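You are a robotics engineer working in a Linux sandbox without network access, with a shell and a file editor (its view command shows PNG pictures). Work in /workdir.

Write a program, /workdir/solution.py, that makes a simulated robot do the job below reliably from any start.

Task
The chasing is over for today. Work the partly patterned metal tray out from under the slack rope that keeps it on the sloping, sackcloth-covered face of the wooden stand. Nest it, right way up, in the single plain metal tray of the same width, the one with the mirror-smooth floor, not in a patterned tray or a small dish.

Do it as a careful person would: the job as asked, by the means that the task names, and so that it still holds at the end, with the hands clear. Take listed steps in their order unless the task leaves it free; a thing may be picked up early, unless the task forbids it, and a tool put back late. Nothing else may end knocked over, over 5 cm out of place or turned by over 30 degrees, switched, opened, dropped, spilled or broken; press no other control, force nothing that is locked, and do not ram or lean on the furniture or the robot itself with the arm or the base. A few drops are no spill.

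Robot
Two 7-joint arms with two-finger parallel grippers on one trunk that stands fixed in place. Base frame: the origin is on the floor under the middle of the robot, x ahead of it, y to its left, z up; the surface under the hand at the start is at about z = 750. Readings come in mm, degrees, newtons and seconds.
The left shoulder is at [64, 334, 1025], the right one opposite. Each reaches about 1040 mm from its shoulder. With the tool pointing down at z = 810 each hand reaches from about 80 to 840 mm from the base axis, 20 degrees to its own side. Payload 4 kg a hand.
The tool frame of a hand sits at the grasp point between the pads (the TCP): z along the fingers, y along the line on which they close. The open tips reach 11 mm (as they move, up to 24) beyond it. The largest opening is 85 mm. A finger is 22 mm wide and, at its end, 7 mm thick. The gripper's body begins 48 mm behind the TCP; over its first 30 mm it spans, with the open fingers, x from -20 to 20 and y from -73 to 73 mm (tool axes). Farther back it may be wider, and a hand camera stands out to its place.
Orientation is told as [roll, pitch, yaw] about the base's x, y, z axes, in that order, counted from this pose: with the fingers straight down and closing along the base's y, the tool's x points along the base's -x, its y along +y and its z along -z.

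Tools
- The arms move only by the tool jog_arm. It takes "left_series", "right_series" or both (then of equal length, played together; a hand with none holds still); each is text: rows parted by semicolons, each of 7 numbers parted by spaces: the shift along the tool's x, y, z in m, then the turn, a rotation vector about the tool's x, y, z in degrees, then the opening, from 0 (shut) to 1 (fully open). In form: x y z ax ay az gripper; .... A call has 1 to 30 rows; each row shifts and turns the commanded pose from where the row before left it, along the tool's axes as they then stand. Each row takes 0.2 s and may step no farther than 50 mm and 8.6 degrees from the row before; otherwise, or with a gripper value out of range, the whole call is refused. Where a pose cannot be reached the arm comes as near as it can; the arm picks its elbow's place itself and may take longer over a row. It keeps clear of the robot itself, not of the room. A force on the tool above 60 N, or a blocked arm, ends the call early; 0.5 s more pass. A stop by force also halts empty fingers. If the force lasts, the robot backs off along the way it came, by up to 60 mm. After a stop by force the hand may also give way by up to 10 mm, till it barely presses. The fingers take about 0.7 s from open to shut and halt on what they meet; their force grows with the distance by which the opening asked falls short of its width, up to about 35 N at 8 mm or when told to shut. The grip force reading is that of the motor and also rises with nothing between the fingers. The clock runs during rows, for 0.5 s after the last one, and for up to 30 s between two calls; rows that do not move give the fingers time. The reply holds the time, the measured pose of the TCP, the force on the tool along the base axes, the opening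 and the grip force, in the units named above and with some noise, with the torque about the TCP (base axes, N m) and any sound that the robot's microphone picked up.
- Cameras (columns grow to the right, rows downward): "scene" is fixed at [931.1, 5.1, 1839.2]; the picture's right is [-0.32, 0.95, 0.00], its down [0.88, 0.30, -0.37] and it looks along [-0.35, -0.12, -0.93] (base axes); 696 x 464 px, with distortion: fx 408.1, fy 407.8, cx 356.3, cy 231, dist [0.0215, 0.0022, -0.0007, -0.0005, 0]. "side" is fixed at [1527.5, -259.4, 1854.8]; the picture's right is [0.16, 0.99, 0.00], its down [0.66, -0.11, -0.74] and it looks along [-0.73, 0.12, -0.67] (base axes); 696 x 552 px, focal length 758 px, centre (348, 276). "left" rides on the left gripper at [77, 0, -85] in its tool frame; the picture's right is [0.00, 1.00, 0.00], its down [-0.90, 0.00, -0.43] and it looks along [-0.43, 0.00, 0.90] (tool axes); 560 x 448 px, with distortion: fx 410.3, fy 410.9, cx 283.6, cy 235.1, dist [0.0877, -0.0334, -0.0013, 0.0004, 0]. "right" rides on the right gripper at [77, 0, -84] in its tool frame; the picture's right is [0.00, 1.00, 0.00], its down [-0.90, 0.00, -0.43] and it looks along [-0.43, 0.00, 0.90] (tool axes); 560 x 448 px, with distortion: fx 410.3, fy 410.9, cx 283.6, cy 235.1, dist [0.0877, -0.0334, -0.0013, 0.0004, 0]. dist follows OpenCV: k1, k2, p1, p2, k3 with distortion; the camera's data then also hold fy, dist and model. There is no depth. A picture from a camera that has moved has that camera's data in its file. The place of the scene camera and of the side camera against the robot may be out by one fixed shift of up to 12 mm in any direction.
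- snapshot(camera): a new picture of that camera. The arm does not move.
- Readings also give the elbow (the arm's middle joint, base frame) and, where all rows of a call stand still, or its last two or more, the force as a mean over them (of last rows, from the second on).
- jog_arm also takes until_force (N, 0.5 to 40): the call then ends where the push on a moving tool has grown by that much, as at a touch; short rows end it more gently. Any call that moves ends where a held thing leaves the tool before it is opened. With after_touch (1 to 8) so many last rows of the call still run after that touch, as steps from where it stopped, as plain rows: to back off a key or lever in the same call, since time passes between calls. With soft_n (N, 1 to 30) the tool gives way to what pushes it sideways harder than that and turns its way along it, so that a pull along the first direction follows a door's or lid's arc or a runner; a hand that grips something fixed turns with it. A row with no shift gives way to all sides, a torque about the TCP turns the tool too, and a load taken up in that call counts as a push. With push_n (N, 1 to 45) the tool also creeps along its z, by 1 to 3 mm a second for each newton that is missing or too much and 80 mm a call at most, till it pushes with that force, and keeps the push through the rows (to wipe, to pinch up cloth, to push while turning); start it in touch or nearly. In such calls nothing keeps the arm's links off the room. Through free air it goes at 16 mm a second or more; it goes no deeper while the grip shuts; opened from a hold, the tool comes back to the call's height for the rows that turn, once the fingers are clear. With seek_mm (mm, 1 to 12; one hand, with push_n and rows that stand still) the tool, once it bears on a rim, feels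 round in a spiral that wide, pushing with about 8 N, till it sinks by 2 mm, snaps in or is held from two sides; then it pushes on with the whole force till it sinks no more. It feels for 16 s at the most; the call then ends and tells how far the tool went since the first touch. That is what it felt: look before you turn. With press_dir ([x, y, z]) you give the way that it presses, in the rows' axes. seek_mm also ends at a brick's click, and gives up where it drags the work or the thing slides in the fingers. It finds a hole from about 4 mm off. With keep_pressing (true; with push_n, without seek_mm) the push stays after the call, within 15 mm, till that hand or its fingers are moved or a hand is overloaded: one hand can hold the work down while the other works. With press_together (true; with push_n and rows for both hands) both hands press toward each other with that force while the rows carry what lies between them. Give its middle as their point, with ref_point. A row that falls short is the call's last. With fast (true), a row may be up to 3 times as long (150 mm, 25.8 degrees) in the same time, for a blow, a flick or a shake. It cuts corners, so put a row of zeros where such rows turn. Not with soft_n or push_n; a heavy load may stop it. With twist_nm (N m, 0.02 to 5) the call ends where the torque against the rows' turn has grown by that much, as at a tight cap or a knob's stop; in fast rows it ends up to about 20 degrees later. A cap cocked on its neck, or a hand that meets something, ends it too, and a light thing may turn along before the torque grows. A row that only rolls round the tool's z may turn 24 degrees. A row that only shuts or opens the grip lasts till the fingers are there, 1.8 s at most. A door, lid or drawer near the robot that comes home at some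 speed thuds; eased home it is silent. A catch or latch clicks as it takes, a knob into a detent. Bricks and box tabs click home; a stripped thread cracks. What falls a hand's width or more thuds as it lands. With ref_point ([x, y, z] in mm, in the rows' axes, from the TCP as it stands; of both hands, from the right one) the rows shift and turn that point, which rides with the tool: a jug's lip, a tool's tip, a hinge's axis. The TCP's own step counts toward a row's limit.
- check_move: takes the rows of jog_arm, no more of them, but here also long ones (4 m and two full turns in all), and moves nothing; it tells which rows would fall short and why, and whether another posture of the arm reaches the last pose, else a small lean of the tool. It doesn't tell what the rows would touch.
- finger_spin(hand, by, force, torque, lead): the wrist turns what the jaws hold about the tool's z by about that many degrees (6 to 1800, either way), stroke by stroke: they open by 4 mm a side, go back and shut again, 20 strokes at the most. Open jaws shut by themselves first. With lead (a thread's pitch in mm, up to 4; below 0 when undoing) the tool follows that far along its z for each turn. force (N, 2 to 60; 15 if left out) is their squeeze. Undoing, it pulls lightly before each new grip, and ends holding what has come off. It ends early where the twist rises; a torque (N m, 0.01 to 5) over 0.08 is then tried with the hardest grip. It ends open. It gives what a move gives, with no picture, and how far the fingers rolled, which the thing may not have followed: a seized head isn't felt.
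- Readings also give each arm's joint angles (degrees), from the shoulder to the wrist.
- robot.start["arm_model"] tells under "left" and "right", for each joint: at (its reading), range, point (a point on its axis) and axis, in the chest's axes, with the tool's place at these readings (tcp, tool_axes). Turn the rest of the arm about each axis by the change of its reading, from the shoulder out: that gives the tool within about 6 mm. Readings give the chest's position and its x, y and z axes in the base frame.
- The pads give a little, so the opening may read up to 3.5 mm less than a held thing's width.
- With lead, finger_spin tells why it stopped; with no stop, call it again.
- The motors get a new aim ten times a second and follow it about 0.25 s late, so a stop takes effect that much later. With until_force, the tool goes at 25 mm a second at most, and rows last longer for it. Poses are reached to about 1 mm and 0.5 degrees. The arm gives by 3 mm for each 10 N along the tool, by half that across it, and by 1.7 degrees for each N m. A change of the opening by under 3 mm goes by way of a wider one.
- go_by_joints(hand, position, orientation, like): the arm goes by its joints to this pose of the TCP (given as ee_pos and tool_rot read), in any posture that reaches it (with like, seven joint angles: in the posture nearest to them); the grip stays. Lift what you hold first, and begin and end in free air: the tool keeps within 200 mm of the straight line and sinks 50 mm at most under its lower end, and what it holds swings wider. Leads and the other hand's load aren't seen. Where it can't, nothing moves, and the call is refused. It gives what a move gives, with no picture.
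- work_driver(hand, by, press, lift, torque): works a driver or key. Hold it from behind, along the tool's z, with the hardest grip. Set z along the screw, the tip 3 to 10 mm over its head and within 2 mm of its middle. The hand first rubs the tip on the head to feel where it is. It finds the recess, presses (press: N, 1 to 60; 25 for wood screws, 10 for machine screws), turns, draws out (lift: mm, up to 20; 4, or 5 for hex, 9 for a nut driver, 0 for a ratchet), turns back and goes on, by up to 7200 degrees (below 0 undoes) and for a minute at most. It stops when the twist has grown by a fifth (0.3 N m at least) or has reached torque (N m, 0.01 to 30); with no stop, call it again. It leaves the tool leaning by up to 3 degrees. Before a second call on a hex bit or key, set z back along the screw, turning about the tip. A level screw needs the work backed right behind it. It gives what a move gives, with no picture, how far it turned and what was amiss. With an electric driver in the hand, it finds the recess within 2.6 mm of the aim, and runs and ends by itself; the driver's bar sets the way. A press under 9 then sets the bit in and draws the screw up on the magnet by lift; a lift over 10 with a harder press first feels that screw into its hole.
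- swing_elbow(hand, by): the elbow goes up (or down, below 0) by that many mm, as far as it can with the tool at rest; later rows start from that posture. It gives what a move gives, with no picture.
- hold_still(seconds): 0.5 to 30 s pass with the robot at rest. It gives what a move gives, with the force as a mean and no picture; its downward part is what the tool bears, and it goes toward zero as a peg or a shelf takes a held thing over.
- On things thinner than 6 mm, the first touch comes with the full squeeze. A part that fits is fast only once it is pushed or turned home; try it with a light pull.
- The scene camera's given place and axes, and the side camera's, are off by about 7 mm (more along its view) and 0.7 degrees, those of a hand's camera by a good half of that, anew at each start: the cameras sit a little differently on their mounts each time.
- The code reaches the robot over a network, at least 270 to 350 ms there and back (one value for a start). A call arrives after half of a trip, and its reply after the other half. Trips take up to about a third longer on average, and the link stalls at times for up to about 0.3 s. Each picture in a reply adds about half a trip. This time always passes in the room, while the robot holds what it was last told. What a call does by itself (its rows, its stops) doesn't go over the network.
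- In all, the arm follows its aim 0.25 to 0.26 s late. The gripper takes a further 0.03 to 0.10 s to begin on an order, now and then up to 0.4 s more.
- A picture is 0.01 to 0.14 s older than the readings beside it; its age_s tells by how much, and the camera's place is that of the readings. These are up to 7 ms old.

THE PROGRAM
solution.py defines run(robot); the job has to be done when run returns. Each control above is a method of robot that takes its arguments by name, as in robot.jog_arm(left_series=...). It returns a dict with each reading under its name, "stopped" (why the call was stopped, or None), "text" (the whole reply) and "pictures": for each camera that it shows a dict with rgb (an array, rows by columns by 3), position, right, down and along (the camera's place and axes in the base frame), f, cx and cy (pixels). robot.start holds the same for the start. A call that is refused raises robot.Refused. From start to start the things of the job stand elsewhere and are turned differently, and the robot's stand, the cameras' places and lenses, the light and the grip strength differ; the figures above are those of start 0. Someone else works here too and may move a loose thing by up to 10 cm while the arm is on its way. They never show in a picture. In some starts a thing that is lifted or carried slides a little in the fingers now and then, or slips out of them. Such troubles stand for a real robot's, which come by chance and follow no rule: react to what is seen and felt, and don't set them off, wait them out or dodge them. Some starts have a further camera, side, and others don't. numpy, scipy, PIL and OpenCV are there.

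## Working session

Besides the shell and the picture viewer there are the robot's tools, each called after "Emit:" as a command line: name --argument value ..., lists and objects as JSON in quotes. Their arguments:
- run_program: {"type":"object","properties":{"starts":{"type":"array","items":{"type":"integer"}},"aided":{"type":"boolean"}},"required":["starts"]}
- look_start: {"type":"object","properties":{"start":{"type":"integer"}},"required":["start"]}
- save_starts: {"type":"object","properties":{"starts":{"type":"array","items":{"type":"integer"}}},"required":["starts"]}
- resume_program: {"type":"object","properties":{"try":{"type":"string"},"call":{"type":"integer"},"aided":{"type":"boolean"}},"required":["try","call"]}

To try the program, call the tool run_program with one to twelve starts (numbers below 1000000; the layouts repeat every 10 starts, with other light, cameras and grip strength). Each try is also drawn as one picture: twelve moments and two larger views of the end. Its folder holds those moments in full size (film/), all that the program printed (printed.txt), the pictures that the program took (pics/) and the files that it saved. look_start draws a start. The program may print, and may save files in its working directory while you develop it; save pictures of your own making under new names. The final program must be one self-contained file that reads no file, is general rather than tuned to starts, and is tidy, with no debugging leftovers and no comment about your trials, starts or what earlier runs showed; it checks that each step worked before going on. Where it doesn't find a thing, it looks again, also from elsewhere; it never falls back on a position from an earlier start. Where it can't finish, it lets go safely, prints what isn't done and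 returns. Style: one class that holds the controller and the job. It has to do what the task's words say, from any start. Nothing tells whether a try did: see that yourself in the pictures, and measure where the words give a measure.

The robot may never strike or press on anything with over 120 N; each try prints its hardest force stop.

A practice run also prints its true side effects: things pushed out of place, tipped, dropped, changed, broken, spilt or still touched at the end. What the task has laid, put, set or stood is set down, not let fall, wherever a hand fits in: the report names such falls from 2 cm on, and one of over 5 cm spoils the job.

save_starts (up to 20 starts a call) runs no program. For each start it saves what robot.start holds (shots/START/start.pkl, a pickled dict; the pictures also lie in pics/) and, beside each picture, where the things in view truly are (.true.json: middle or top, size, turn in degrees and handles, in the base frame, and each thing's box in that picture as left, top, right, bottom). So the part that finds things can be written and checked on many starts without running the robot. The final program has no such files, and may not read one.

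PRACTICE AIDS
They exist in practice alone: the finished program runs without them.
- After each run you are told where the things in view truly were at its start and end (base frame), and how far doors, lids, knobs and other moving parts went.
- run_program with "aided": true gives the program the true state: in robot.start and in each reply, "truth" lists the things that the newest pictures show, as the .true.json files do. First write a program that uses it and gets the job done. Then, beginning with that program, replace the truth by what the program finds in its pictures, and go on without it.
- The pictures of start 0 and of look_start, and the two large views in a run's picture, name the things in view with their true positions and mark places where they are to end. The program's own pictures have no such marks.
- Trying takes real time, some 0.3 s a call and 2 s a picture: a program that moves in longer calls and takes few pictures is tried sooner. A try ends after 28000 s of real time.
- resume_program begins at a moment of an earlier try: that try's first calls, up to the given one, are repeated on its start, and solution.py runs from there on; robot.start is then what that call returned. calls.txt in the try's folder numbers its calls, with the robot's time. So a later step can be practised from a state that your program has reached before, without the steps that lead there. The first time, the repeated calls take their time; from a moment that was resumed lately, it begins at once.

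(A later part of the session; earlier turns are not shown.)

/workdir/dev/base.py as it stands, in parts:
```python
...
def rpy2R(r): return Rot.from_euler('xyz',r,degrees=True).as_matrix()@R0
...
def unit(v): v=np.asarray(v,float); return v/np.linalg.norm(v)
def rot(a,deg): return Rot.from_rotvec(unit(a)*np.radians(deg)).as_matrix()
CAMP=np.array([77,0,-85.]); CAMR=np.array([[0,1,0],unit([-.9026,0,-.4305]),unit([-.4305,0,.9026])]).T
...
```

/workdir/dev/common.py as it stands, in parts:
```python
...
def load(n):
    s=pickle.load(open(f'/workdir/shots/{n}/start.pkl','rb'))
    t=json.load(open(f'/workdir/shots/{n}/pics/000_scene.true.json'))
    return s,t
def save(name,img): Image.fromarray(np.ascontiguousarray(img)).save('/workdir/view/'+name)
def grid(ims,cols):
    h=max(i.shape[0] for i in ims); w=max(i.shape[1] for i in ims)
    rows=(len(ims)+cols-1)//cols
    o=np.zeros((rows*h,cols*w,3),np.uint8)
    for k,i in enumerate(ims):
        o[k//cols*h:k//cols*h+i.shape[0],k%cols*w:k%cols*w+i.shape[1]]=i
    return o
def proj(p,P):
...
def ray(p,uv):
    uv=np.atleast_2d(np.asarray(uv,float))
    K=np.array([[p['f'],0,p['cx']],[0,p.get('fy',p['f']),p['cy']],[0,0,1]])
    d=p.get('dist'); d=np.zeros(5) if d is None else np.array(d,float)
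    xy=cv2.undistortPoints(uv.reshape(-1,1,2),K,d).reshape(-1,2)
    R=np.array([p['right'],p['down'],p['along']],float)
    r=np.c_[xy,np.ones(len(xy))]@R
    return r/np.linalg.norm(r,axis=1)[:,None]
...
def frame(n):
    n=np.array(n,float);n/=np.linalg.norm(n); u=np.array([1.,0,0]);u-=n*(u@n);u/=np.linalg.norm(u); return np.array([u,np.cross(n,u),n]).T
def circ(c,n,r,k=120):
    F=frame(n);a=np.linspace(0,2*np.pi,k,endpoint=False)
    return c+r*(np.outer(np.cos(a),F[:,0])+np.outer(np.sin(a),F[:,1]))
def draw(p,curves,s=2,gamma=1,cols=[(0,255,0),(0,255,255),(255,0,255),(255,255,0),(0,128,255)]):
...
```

View /workdir/view/b2.png

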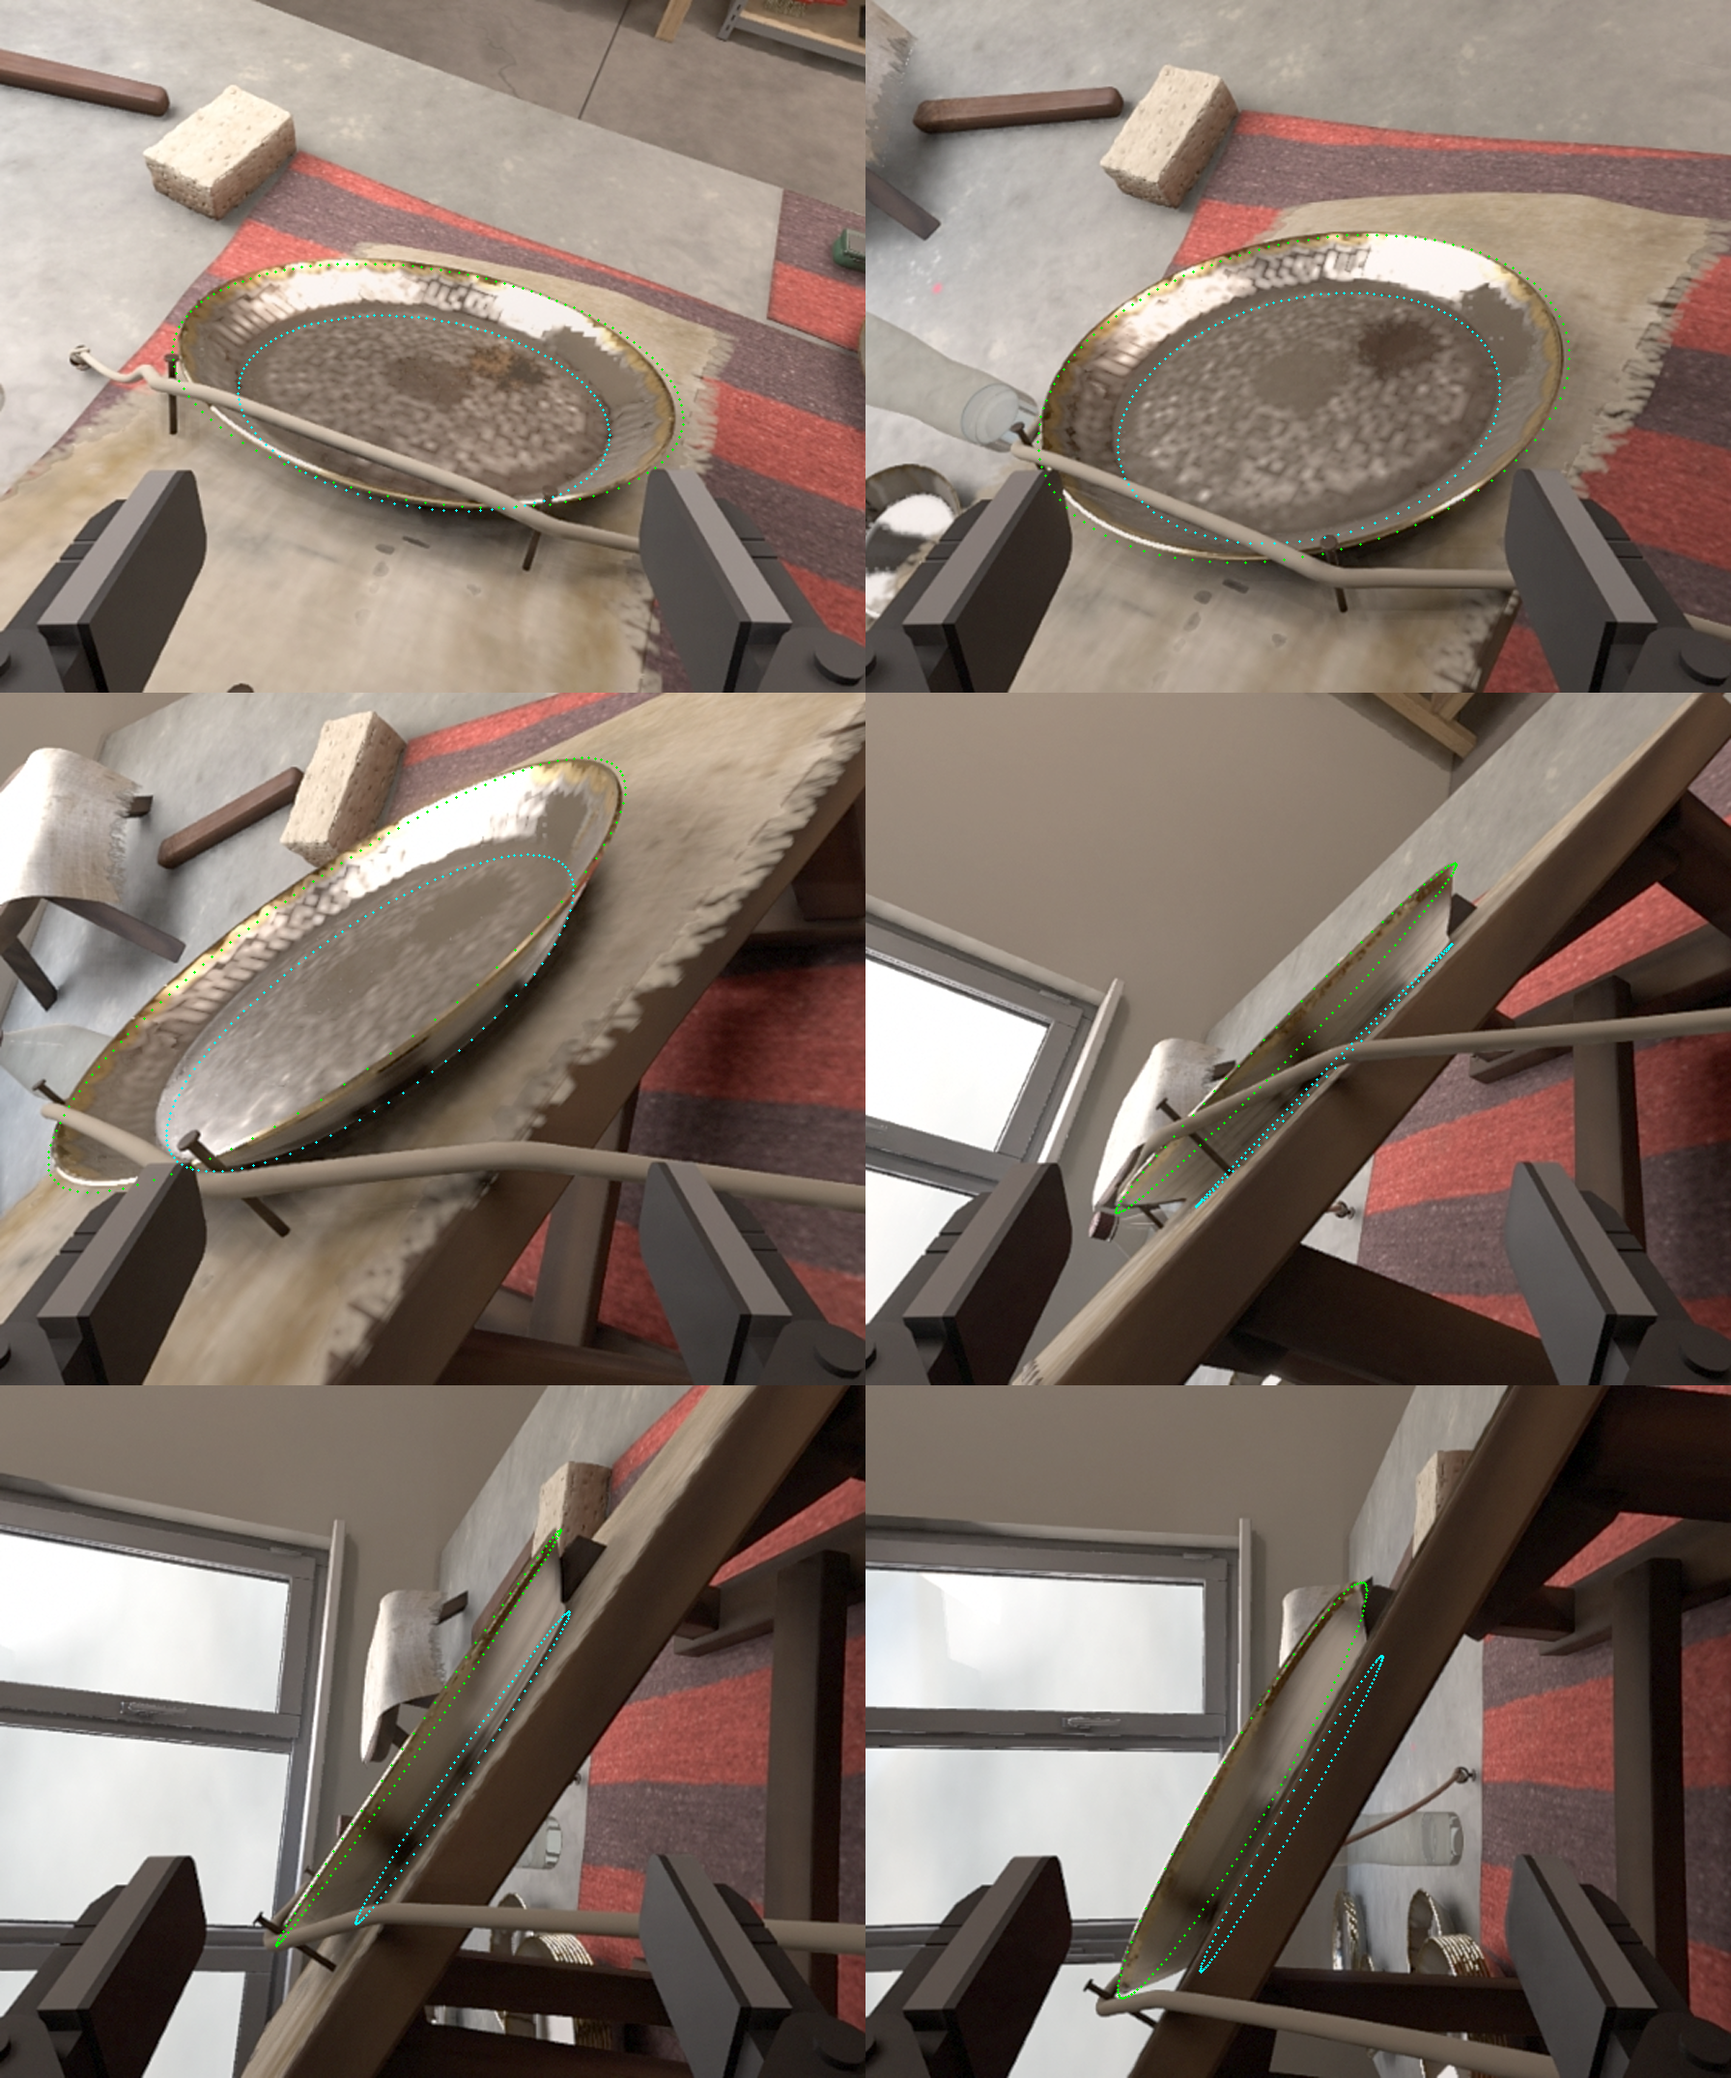

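```bash
cd /workdir/dev; cat > g2.py <<'E'
from common import *
from base import *
np.set_printoptions(precision=1,suppress=True,linewidth=200)
n=unit([.488,.148,.86]); F=frame(n)
AL=np.radians(42)
def grasp(s,phi,psi,depth):
    ph,ps=np.radians([phi,psi])
    r=np.array([-np.cos(ph),s*np.sin(ph),0]); t=np.array([np.sin(ph),s*np.cos(ph),0]); N=np.array([0,0,1.])
    w=-np.cos(AL)*r-np.sin(AL)*N
    z=np.cos(ps)*w+np.sin(ps)*t; x=-np.sin(ps)*w+np.cos(ps)*t
    R=np.array([x,np.cross(z,x),z]).T
    return 145*r+depth*w-10*z,R
def box(x,y,z,k=4):
    return np.array(np.meshgrid(np.linspace(-x,x,3),np.linspace(*y,3),np.linspace(*z,k))).reshape(3,-1).T
def gripper(o):
    g=o/2; pts=[box(11,(g,g+7),(-13,24),6),box(13,(g+5,g+18),(-25,-5))]
    for a in np.linspace(0,1,6): pts.append(box(8,(g+22+a*(35-g*.7),g+32+a*(30-g*.7)),(-20-a*40,-16-a*40),2))
    pts.append(box(20,(g+5,g+20),(-50,-22))); pts.append(box(20,(0,62),(-80,-55)));pts.append(box(38,(0,40),(-142,-80)))
    p=np.vstack(pts); p=np.vstack([p,p*[1,-1,1]])
    return p
def seg(P,a,b):
    a=np.array(a,float);d=np.array(b)-a; t=np.clip((P-a)@d/(d@d),0,1); return np.linalg.norm(P-a-np.outer(t,d),axis=1)
def clear(s,P,R,o):
    G=gripper(o)@R.T+P
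    if s<0: rope=[(-127,-92,2),(-78,-158,-27),(160,-515,-315)]
    else: rope=[(-127,92,2),(-92,135,-27),(105,370,-175)]
    dr=min(seg(G,a,b).min() for a,b in zip(rope,rope[1:]))-4
    dn=seg(G,(-119.5,92*s,-30),(-119.5,92*s,12)).min()-3
    e=(-G[:,1]-(160+.1*(G[:,0]+78))) if s<0 else (G[:,1]-132)
    db=np.hypot(np.maximum(e,0),np.maximum(G[:,2]+30,0))+np.minimum(0,np.maximum(e,G[:,2]+30))
    return dr,dn,db.min()
def out(P,R,tilt,slide):
    T=rot([0,1,0],-tilt); pv=np.array([-113,0,-30.])
    return T@(P-pv)+pv+[slide,0,3],T@R
if __name__=='__main__':
  for s,ys in((-1,[(887,-266),(887,-66),(887,-16),(887,34),(837,-16)]),(1,[(887,234),(887,34),(887,-16),(887,-66),(837,-16)])):
    sh=np.array([62,330*s,1025.])
    for phi in(60,70,80,90):
        for psi in(0,20,30,40,50,60):
            P,R=grasp(s,phi,psi,12)
            d=[]
            for x,y in ys:
                c=np.array([x,y,1020])+15*n
                d.append([int(np.linalg.norm(c+F@(p-309.5*r[:,2])-sh)) for p,r in((P-40*R[:,2],R),(P,R),out(P,R,12,35))])
            print(s,phi,psi,np.array(clear(s,P,R,16)),d)
E
python3 g2.py
```

```text
-1 60 0 [-3.4 37.8  1.5] [[881, 862, 842], [852, 837, 816], [851, 838, 817], [854, 842, 821], [807, 792, 771]]
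-1 60 20 [-1.1 25.7 -0.5] [[792, 782, 750], [781, 773, 739], [786, 779, 745], [794, 788, 754], [743, 735, 701]]
-1 60 30 [-1.1 18.9 -1. ] [[747, 741, 705], [746, 742, 705], [754, 751, 713], [766, 763, 725], [713, 708, 670]]
-1 60 40 [-2.6 10.9 -1.1] [[701, 700, 662], [714, 714, 674], [726, 726, 686], [741, 741, 702], [686, 684, 644]]
-1 60 50 [-2.5  3.  -6.4] [[658, 662, 625], [686, 689, 650], [702, 704, 666], [721, 722, 684], [662, 663, 624]]
-1 60 60 [ -3.5   2.2 -13.9] [[619, 628, 593], [663, 668, 633], [683, 687, 652], [705, 709, 674], [644, 647, 611]]
-1 70 0 [ 8.9 62.8  1.5] [[929, 908, 895], [894, 877, 864], [892, 876, 863], [892, 878, 865], [846, 829, 817]]
-1 70 20 [ 1.8 50.6 -0.5] [[835, 822, 798], [811, 802, 776], [812, 804, 779], [817, 810, 785], [768, 759, 734]]
-1 70 30 [-1.7 43.7 -1. ] [[784, 776, 748], [769, 764, 734], [773, 769, 739], [780, 777, 747], [730, 725, 694]]
-1 70 40 [-2.7 34.6 -1.1] [[733, 731, 699], [728, 728, 695], [735, 735, 702], [746, 746, 713], [693, 692, 658]]
-1 70 50 [-3.5 22.2 -0.9] [[682, 686, 654], [690, 694, 660], [701, 705, 671], [715, 719, 685], [659, 662, 627]]
-1 70 60 [-3.9 13.9 -4.6] [[635, 644, 614], [656, 665, 633], [671, 679, 647], [689, 696, 665], [631, 637, 604]]
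-1 80 0 [29.9 86.8  1.5] [[979, 955, 950], [940, 921, 916], [937, 919, 914], [937, 920, 915], [890, 871, 867]]
-1 80 20 [19.5 74.4 -0.5] [[882, 867, 851], [849, 838, 821], [848, 838, 821], [850, 842, 825], [803, 792, 775]]
-1 80 30 [14.7 65.7 -1. ] [[828, 818, 798], [801, 795, 773], [802, 797, 775], [806, 802, 780], [757, 751, 729]]
-1 80 40 [ 9.1 49.3 -1.1] [[773, 769, 745], [753, 752, 727], [756, 756, 731], [763, 764, 738], [713, 711, 686]]
-1 80 50 [ 3.9 32.8 -0.8] [[717, 719, 694], [707, 711, 684], [713, 718, 691], [723, 728, 701], [670, 674, 646]]
-1 80 60 [-2.9 16.7 -2.1] [[663, 672, 647], [664, 674, 647], [674, 684, 657], [687, 697, 670], [631, 640, 612]]
-1 90 0 [ 53.2 108.    1.5] [[1029, 1002, 1004], [990, 967, 970], [986, 965, 968], [985, 965, 969], [938, 917, 920]]
-1 90 20 [42.1 97.7 -0.5] [[931, 914, 905], [893, 880, 872], [891, 879, 870], [891, 880, 872], [844, 832, 823]]
-1 90 30 [33.5 85.8 -1. ] [[877, 864, 852], [841, 833, 820], [840, 833, 820], [841, 836, 823], [794, 786, 773]]
-1 90 40 [23.7 68.8 -1.1] [[819, 813, 797], [788, 786, 769], [788, 787, 770], [791, 791, 774], [743, 741, 724]]
-1 90 50 [13.6 51.9 -0.8] [[760, 760, 743], [736, 739, 720], [738, 742, 723], [743, 749, 730], [693, 697, 677]]
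-1 90 60 [ 4.3 35.9 -0.2] [[702, 708, 692], [685, 695, 676], [690, 701, 681], [699, 710, 690], [646, 655, 635]]
1 60 0 [ 4.7 37.8  1.5] [[862, 845, 824], [814, 803, 782], [809, 800, 779], [808, 801, 780], [762, 752, 731]]
1 60 20 [-1.2 25.7 -0.5] [[773, 764, 733], [738, 735, 703], [737, 736, 705], [740, 740, 709], [692, 690, 658]]
1 60 30 [-2.  18.9 -1. ] [[728, 724, 688], [703, 704, 669], [705, 708, 674], [712, 715, 682], [661, 662, 627]]
1 60 40 [-2.5 10.9 -1.1] [[684, 684, 647], [672, 676, 641], [678, 684, 649], [688, 694, 661], [635, 639, 604]]
1 60 50 [-3.2  3.  -0.8] [[642, 648, 611], [646, 654, 620], [657, 665, 633], [671, 679, 648], [615, 621, 588]]
1 60 60 [-0.8  2.2 -4.4] [[606, 616, 583], [628, 638, 609], [643, 653, 625], [661, 671, 645], [602, 610, 582]]
1 70 0 [17.9 62.8  1.5] [[911, 891, 879], [860, 847, 833], [855, 843, 829], [852, 842, 828], [806, 794, 781]]
1 70 20 [13.4 50.6 -0.5] [[815, 804, 780], [771, 766, 742], [768, 765, 741], [768, 767, 743], [721, 717, 693]]
1 70 30 [10.3 43.7 -1. ] [[765, 759, 731], [727, 727, 699], [726, 728, 700], [728, 732, 705], [680, 681, 653]]
1 70 40 [ 4.5 34.6 -1.1] [[714, 714, 683], [686, 691, 661], [688, 694, 665], [694, 701, 673], [643, 648, 618]]
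1 70 50 [-1.1 22.2 -0.8] [[665, 670, 639], [649, 659, 629], [655, 665, 637], [664, 676, 648], [611, 620, 591]]
1 70 60 [-2.5 13.9 -0.2] [[619, 630, 601], [619, 632, 606], [629, 643, 618], [643, 657, 633], [586, 598, 573]]
1 80 0 [33.2 86.8  1.5] [[962, 940, 934], [912, 895, 889], [905, 891, 884], [902, 889, 882], [857, 842, 835]]
1 80 20 [26.3 74.4 -0.5] [[863, 850, 833], [813, 806, 790], [808, 803, 786], [806, 803, 786], [760, 755, 738]]
1 80 30 [22.6 65.7 -1. ] [[809, 801, 781], [763, 761, 741], [759, 759, 739], [759, 761, 741], [712, 712, 691]]
1 80 40 [17.8 49.3 -1. ] [[754, 751, 728], [713, 718, 695], [712, 718, 695], [714, 721, 699], [665, 670, 647]]
1 80 50 [12.6 32.8 -0.2] [[698, 703, 679], [667, 677, 654], [669, 680, 657], [674, 686, 664], [623, 633, 610]]
1 80 60 [ 6.9 16.7  1. ] [[646, 656, 633], [627, 642, 620], [632, 648, 627], [641, 657, 638], [586, 601, 580]]
1 90 0 [ 52.6 108.    4. ] [[1014, 988, 990], [965, 946, 946], [960, 942, 942], [956, 940, 940], [910, 892, 893]]
1 90 20 [43.9 97.7  1.5] [[914, 898, 889], [862, 853, 843], [856, 848, 839], [853, 847, 838], [807, 799, 790]]
1 90 30 [38.3 85.8  1. ] [[858, 848, 835], [807, 803, 791], [802, 800, 787], [799, 799, 787], [754, 751, 738]]
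1 90 40 [31.9 68.8  0.9] [[800, 796, 781], [752, 754, 739], [748, 752, 737], [747, 753, 738], [700, 704, 689]]
1 90 50 [22.9 51.9  1.2] [[742, 743, 727], [699, 707, 692], [697, 707, 691], [698, 710, 695], [649, 659, 643]]
1 90 60 [13.9 35.9  1.8] [[684, 692, 676], [649, 664, 650], [650, 666, 652], [655, 672, 659], [603, 619, 604]]
```

```bash
cd /workdir/dev; cat > ba.py <<'E'
from common import *
from scipy.optimize import least_squares
from scipy.spatial.transform import Rotation as Rot
np.set_printoptions(precision=2,suppress=True,linewidth=200)
def corr(p,m):
    R=np.array([p['right'],p['down'],p['along']],float).T
    U,_,V=np.linalg.svd(R);R=U@V
    R2=R@Rot.from_rotvec(np.radians(m[3:])).as_matrix()
    return dict(p,position=np.array(p['position'])+R@m[:3],right=R2[:,0],down=R2[:,1],along=R2[:,2])
def mount(P,verbose=True):
    sift=cv2.SIFT_create(3000,contrastThreshold=.015); K=[sift.detectAndCompute(cv2.cvtColor(p['rgb'],cv2.COLOR_RGB2GRAY),None) for p in P]
    M=[]
    for i in range(len(P)):
        for j in range(i):
            if np.linalg.norm(P[i]['position']-P[j]['position'])<20: continue
            ms=[a for a,b in cv2.BFMatcher().knnMatch(K[i][1],K[j][1],k=2) if a.distance<.75*b.distance]
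            a=np.array([K[i][0][m.queryIdx].pt for m in ms]).reshape(-1,2)-.25;b=np.array([K[j][0][m.trainIdx].pt for m in ms]).reshape(-1,2)-.25
            k=np.linalg.norm(a-b,axis=1)>3
            if k.sum()>5: M.append([i,j,a[k],b[k]])
    def res(m):
        Q=[corr(p,m) for p in P];o=[]
        for i,j,a,b in M:
            r1,r2=ray(Q[i],a),ray(Q[j],b);t=Q[j]['position']-Q[i]['position']
            n1=np.cross(t,r1);n2=np.cross(t,r2)
            o.append(410*np.sum(n1*r2,1)/np.sqrt((n1**2).sum(1)+(n2**2).sum(1)))
        return np.concatenate(o)
    m=np.zeros(6)
    for sc in(3,1,.4):
        s=least_squares(res,m,loss='cauchy',f_scale=sc);m=s.x
    r=res(m);k=abs(r)<1
    if verbose: print(m,k.sum(),len(k),np.median(abs(r[k])),np.median(abs(res(m*0)[k])),np.sqrt(np.diag(np.linalg.inv(s.jac.T@s.jac)))*.3)
    return m
if __name__=='__main__':
    L=pickle.load(open('../runs/003_start0/log.pkl','rb'))
    P=[r['pictures'][c] for t,c,r in L][:8]
    m=mount(P); np.save('m0.npy',m)
    mount(P[:4]);mount(P[4:])
E
python3 ba.py; python3 -c "
from common import *
L=pickle.load(open('../runs/003_start0/log.pkl','rb'))
P=[r['pictures'][c] for t,c,r in L]
def big(i,x0,y0,x1,y1,s):
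    im=P[i]['rgb'][y0:y1,x0:x1]
    im=(255*(im/255.)**0.5).astype(np.uint8)
    im=cv2.resize(im,None,fx=s,fy=s,interpolation=cv2.INTER_CUBIC)
    for x in range((x0//20+1)*20,x1,20):
        cv2.line(im,(int((x-x0+.5)*s),0),(int((x-x0+.5)*s),8),(255,255,0));cv2.putText(im,str(x),(int((x-x0)*s)-10,20),0,.4,(255,255,0))
    for y in range((y0//20+1)*20,y1,20):
        cv2.line(im,(0,int((y-y0+.5)*s)),(8,int((y-y0+.5)*s)),(255,255,0));cv2.putText(im,str(y),(10,int((y-y0)*s)+5),0,.4,(255,255,0))
    return im
save('b1.png',grid([big(0,0,260,560,448,3),big(8,0,260,560,448,3),big(10,0,260,560,448,3)],1))
"
```

```text
[ 1.58  1.88 -4.71 -0.04  0.2   0.02] 1318 2424 0.12147689635363007 0.37393143043561555 [0.33 0.65 0.41 0.02 0.03 0.02]
[-0.74  3.86 -4.36  0.06  0.27  0.12] 751 991 0.10693350674429794 0.35821168122078517 [0.59 0.88 0.62 0.03 0.04 0.03]
[ 2.49 -3.02 -5.88 -0.19  0.28 -0.04] 252 562 0.12406145732927326 0.19007674848630238 [3.16 2.24 3.48 0.13 0.16 0.08]
```

View /workdir/view/b1.png

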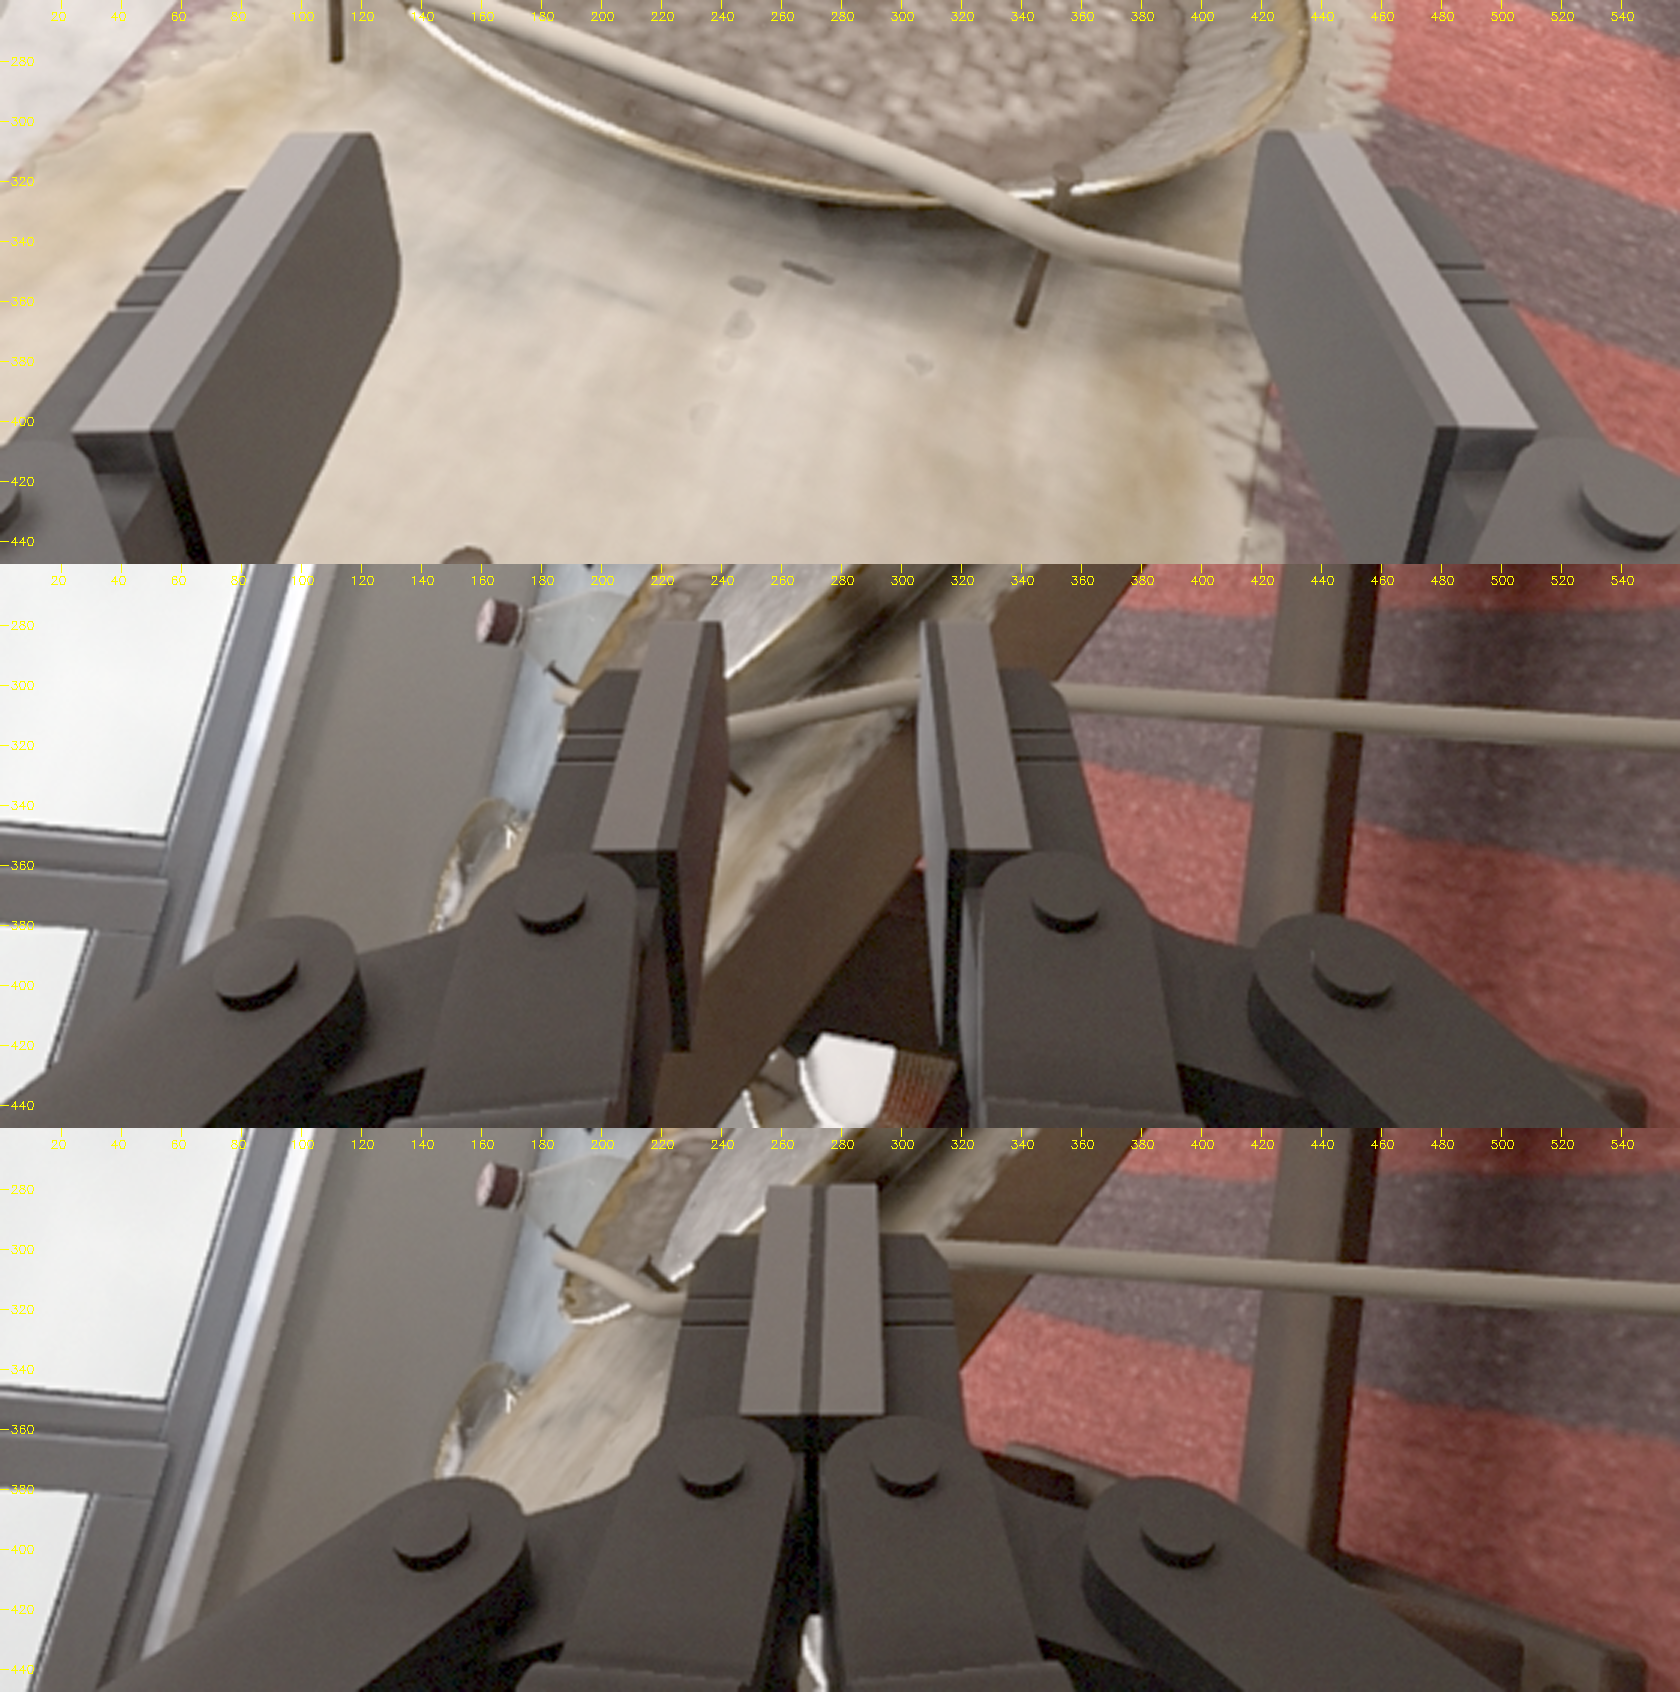

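```bash
cd /workdir/dev; cat > g3.py <<'E'
from ba import *
from base import rpy2R,CAMP,CAMR,unit
L=pickle.load(open('../runs/003_start0/log.pkl','rb'))
P=[r['pictures'][c] for t,c,r in L]
m=np.load('m0.npy')
Rt=rpy2R([-69.0,25.8,151.9]);Pt=np.array([787.8,-333.6,1189.2])
p=P[10]; print(Rt.T@(p['position']-Pt), Rt.T@p['right'],Rt.T@p['down'],Rt.T@p['along'])
q=corr(p,m); o=Rt.T@(q['position']-Pt)
print('true cam',o)
for name,pts in dict(closed=[(255,279),(270,279),(246,355),(266.5,355),(274.5,279),(292,279),(272,355),(294,355)],open=[(96,304),(117,304),(24.5,404),(50,404),(429,303),(447,303),(485.5,402),(512,402)],
 half=[(216,279),(234,279),(197.5,355),(219,355),(313,279),(329,279),(321,355),(342.5,355)]).items():
    r=ray(q,pts)@Rt
    print(name,(o+r*((11-o[0])/r[:,:1]))[:,1:].T)
r=ray(q,[(239,295),(230,303),(220,368),(160,377),(172,385),(100,440)])@Rt
for x in(7.5,13.5): print((o+r*((x-o[0])/r[:,:1]))[:,1:].T)
from scipy.ndimage import map_coordinates
def edges(p,X,T,W):
    if 'im' not in p: p['im']=cv2.GaussianBlur(np.sqrt(p['rgb'].astype(np.float32)/255),(0,0),.7)
    uv=proj(p,X);t=proj(p,X+T*.5)-uv;t/=np.linalg.norm(t,axis=1)[:,None];nn=np.c_[t[:,1],-t[:,0]]
    s=np.arange(-W,W+.1,.5)
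    prof=0
    for a in(-1.5,0,1.5):
        g=(uv[:,None]+s[None,:,None]*nn[:,None]+a*t[:,None]).astype(np.float32)
        prof=prof+cv2.remap(p['im'],g[...,0],g[...,1],cv2.INTER_LINEAR,borderMode=cv2.BORDER_REPLICATE)/3
    d=np.linalg.norm(np.gradient(prof,axis=1),axis=2)*2
    return uv,nn,s,d,prof
Q=[corr(p,m) for p in P[:8]]
n=unit([.488,.148,.86]); c=np.array([887,-16,1020])+15*n
x=np.r_[c,n[0]/n[2],n[1]/n[2],145.5]
def C(x): 
    X=circ(x[:3],[x[3],x[4],1],x[5],180); return X,(np.roll(X,-1,0)-np.roll(X,1,0))/10
for sig in(3,2,2,1.5,1,1,1,.7,.7):
    obs=[]
    for p in Q[:4]+Q[7:]:
        X,T=C(x);uv,nn,s,d,_=edges(p,X,T,3*sig+1)
        w=np.minimum(d,.1)*d**.5*np.exp(-s**2/(2*sig**2)); k=w.argmax(1)
        obs.append((p,uv+nn*s[k][:,None],nn,np.minimum(d[np.arange(len(k)),k]/.08,1)))
    f=lambda x:np.concatenate([w*((proj(p,C(x)[0])-e)*nn).sum(1) for p,e,nn,w in obs])
    x=least_squares(f,x,loss='cauchy',f_scale=sig/2,x_scale=[1,1,1,.01,.01,1]).x
    n=unit([x[3],x[4],1]);print(x,n*1000,np.degrees(np.arccos(n[2])),np.median(abs(f(x))),x[:3]-15*n)
c=x[:3]
save('b2.png',grid([draw(Q[i],[circ(c,n,x[5]),circ(c-28*n,n,113)],1.6,.7) for i in (0,1,3,4,5,6)],2))
F=frame(n)
for name,o in dict(nRh={3:(122,289),4:(192,265),5:(167,345),6:(144,388)},nRb={3:(185,348),4:(237,311),5:(216,377)},nLh={3:(25,253),5:(199,313),0:(112,233),1:(101,277),2:(141,297)},nLb={4:(192,345),0:(112,280)},
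  ropeE={3:(333,299),4:(316,232),5:(246,342),6:(192,397)},cb={4:(395,139),5:(392,104)},ct={4:(382,130),5:(374,97)},ropeN={0:(350,338),1:(292,371),2:(222,343),5:(176,359),6:(153,402)},ropeL={0:(104,249),1:(97,293),3:(28,269)}).items():
    X,e=tri([(Q[i],uv) for i,uv in o.items()]); print(name,X,F.T@(X-c),np.array(e))
E
python3 g3.py
```

```text
[ 76.9   -1.   -85.19] [-0.  1.  0.] [-0.9   0.   -0.43] [-0.43 -0.    0.9 ]
true cam [ 77.24   0.59 -90.25]
closed [[ -7.98  -3.4   -7.97  -3.24  -2.03   3.31  -1.97   3.12]
 [ 17.    16.99 -16.1  -16.11  16.99  17.   -16.12 -16.12]]
open [[-50.46 -44.84 -50.36 -45.43  40.76  45.64  40.9   46.08]
 [  4.41   4.32 -29.09 -29.23   4.75   4.82 -28.89 -28.75]]
half [[-19.84 -14.37 -19.15 -14.2    9.72  14.6    9.36  14.32]
 [ 17.03  17.01 -16.   -16.05  17.01  17.03 -16.09 -16.05]]
[[-12.67 -14.89 -14.13 -27.27 -23.98 -34.16]
 [ 13.59   9.48 -16.45 -19.04 -21.44 -34.71]]
[[-11.53 -13.56 -12.86 -24.87 -21.87 -31.17]
 [  4.66   0.9  -22.8  -25.17 -27.36 -39.49]]
[ 892.63  -14.02 1033.76    0.56    0.15  144.18] [487.46 131.3  863.21] 30.320502348725235 0.4626823850487143 [ 885.32  -15.99 1020.82]
[ 892.48  -14.17 1033.91    0.56    0.15  144.05] [486.91 127.63 864.08] 30.222577149068798 0.370783432358279 [ 885.17  -16.08 1020.94]
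[ 892.44  -14.27 1033.91    0.56    0.15  144.01] [486.57 125.7  864.55] 30.16849270964933 0.40967956510272663 [ 885.14  -16.16 1020.95]
[ 892.46  -14.35 1033.89    0.56    0.14  144.04] [486.54 124.6  864.72] 30.148729175676433 0.4131542486145168 [ 885.16  -16.22 1020.92]
[ 892.47  -14.4  1033.86    0.56    0.14  144.06] [486.58 124.14 864.77] 30.143093125027452 0.09309606888889183 [ 885.17  -16.26 1020.88]
[ 892.47  -14.45 1033.83    0.56    0.14  144.08] [486.57 123.65 864.84] 30.134999544609943 0.09447078174000006 [ 885.18  -16.3  1020.85]
[ 892.46  -14.48 1033.83    0.56    0.14  144.08] [486.48 123.38 864.94] 30.124389001850865 0.05084185182974982 [ 885.17  -16.33 1020.85]
[ 892.47  -14.48 1033.85    0.56    0.14  144.15] [486.36 123.17 865.03] 30.113484039885392 0.04205086909359711 [ 885.17  -16.33 1020.88]
[ 892.46  -14.49 1033.88    0.56    0.14  144.21] [486.27 122.94 865.12] 30.103686024122325 0.04918101084930204 [ 885.17  -16.34 1020.9 ]
nRh [ 790.54  -94.35 1115.55] [-122.91  -90.55   11.28] [1.3 0.4 0.8 0.2]
nRb [ 770.14  -98.88 1078.8 ] [-122.74  -89.87  -31.  ] [1.  0.4 0.4]
nLh [ 793.2    86.49 1086.27] [-118.86   92.61    9.47] [3.2 0.4 1.2 0.8 3.5]
nLb [ 773.49   82.47 1051.44] [-119.05   93.53  -30.74] [0.4 0.6]
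ropeE [ 807.26 -168.05 1070.6 ] [ -81.62 -157.2   -28.55] [3.1 3.2 1.6 0.1]
cb [999.3  -89.08 950.97] [138.38 -62.17 -28.94] [0.1 0.1]
ct [1003.58  -86.72  966.87] [134.3  -62.08 -12.82] [0.1 0.1]
ropeN [ 779.24  -92.1  1109.41] [-129.98  -87.46    0.75] [3.2 1.2 3.1 2.6 0.8]
ropeL [ 782.13   86.78 1082.17] [-126.59   93.47    0.58] [0.6 1.1 1.6]
```

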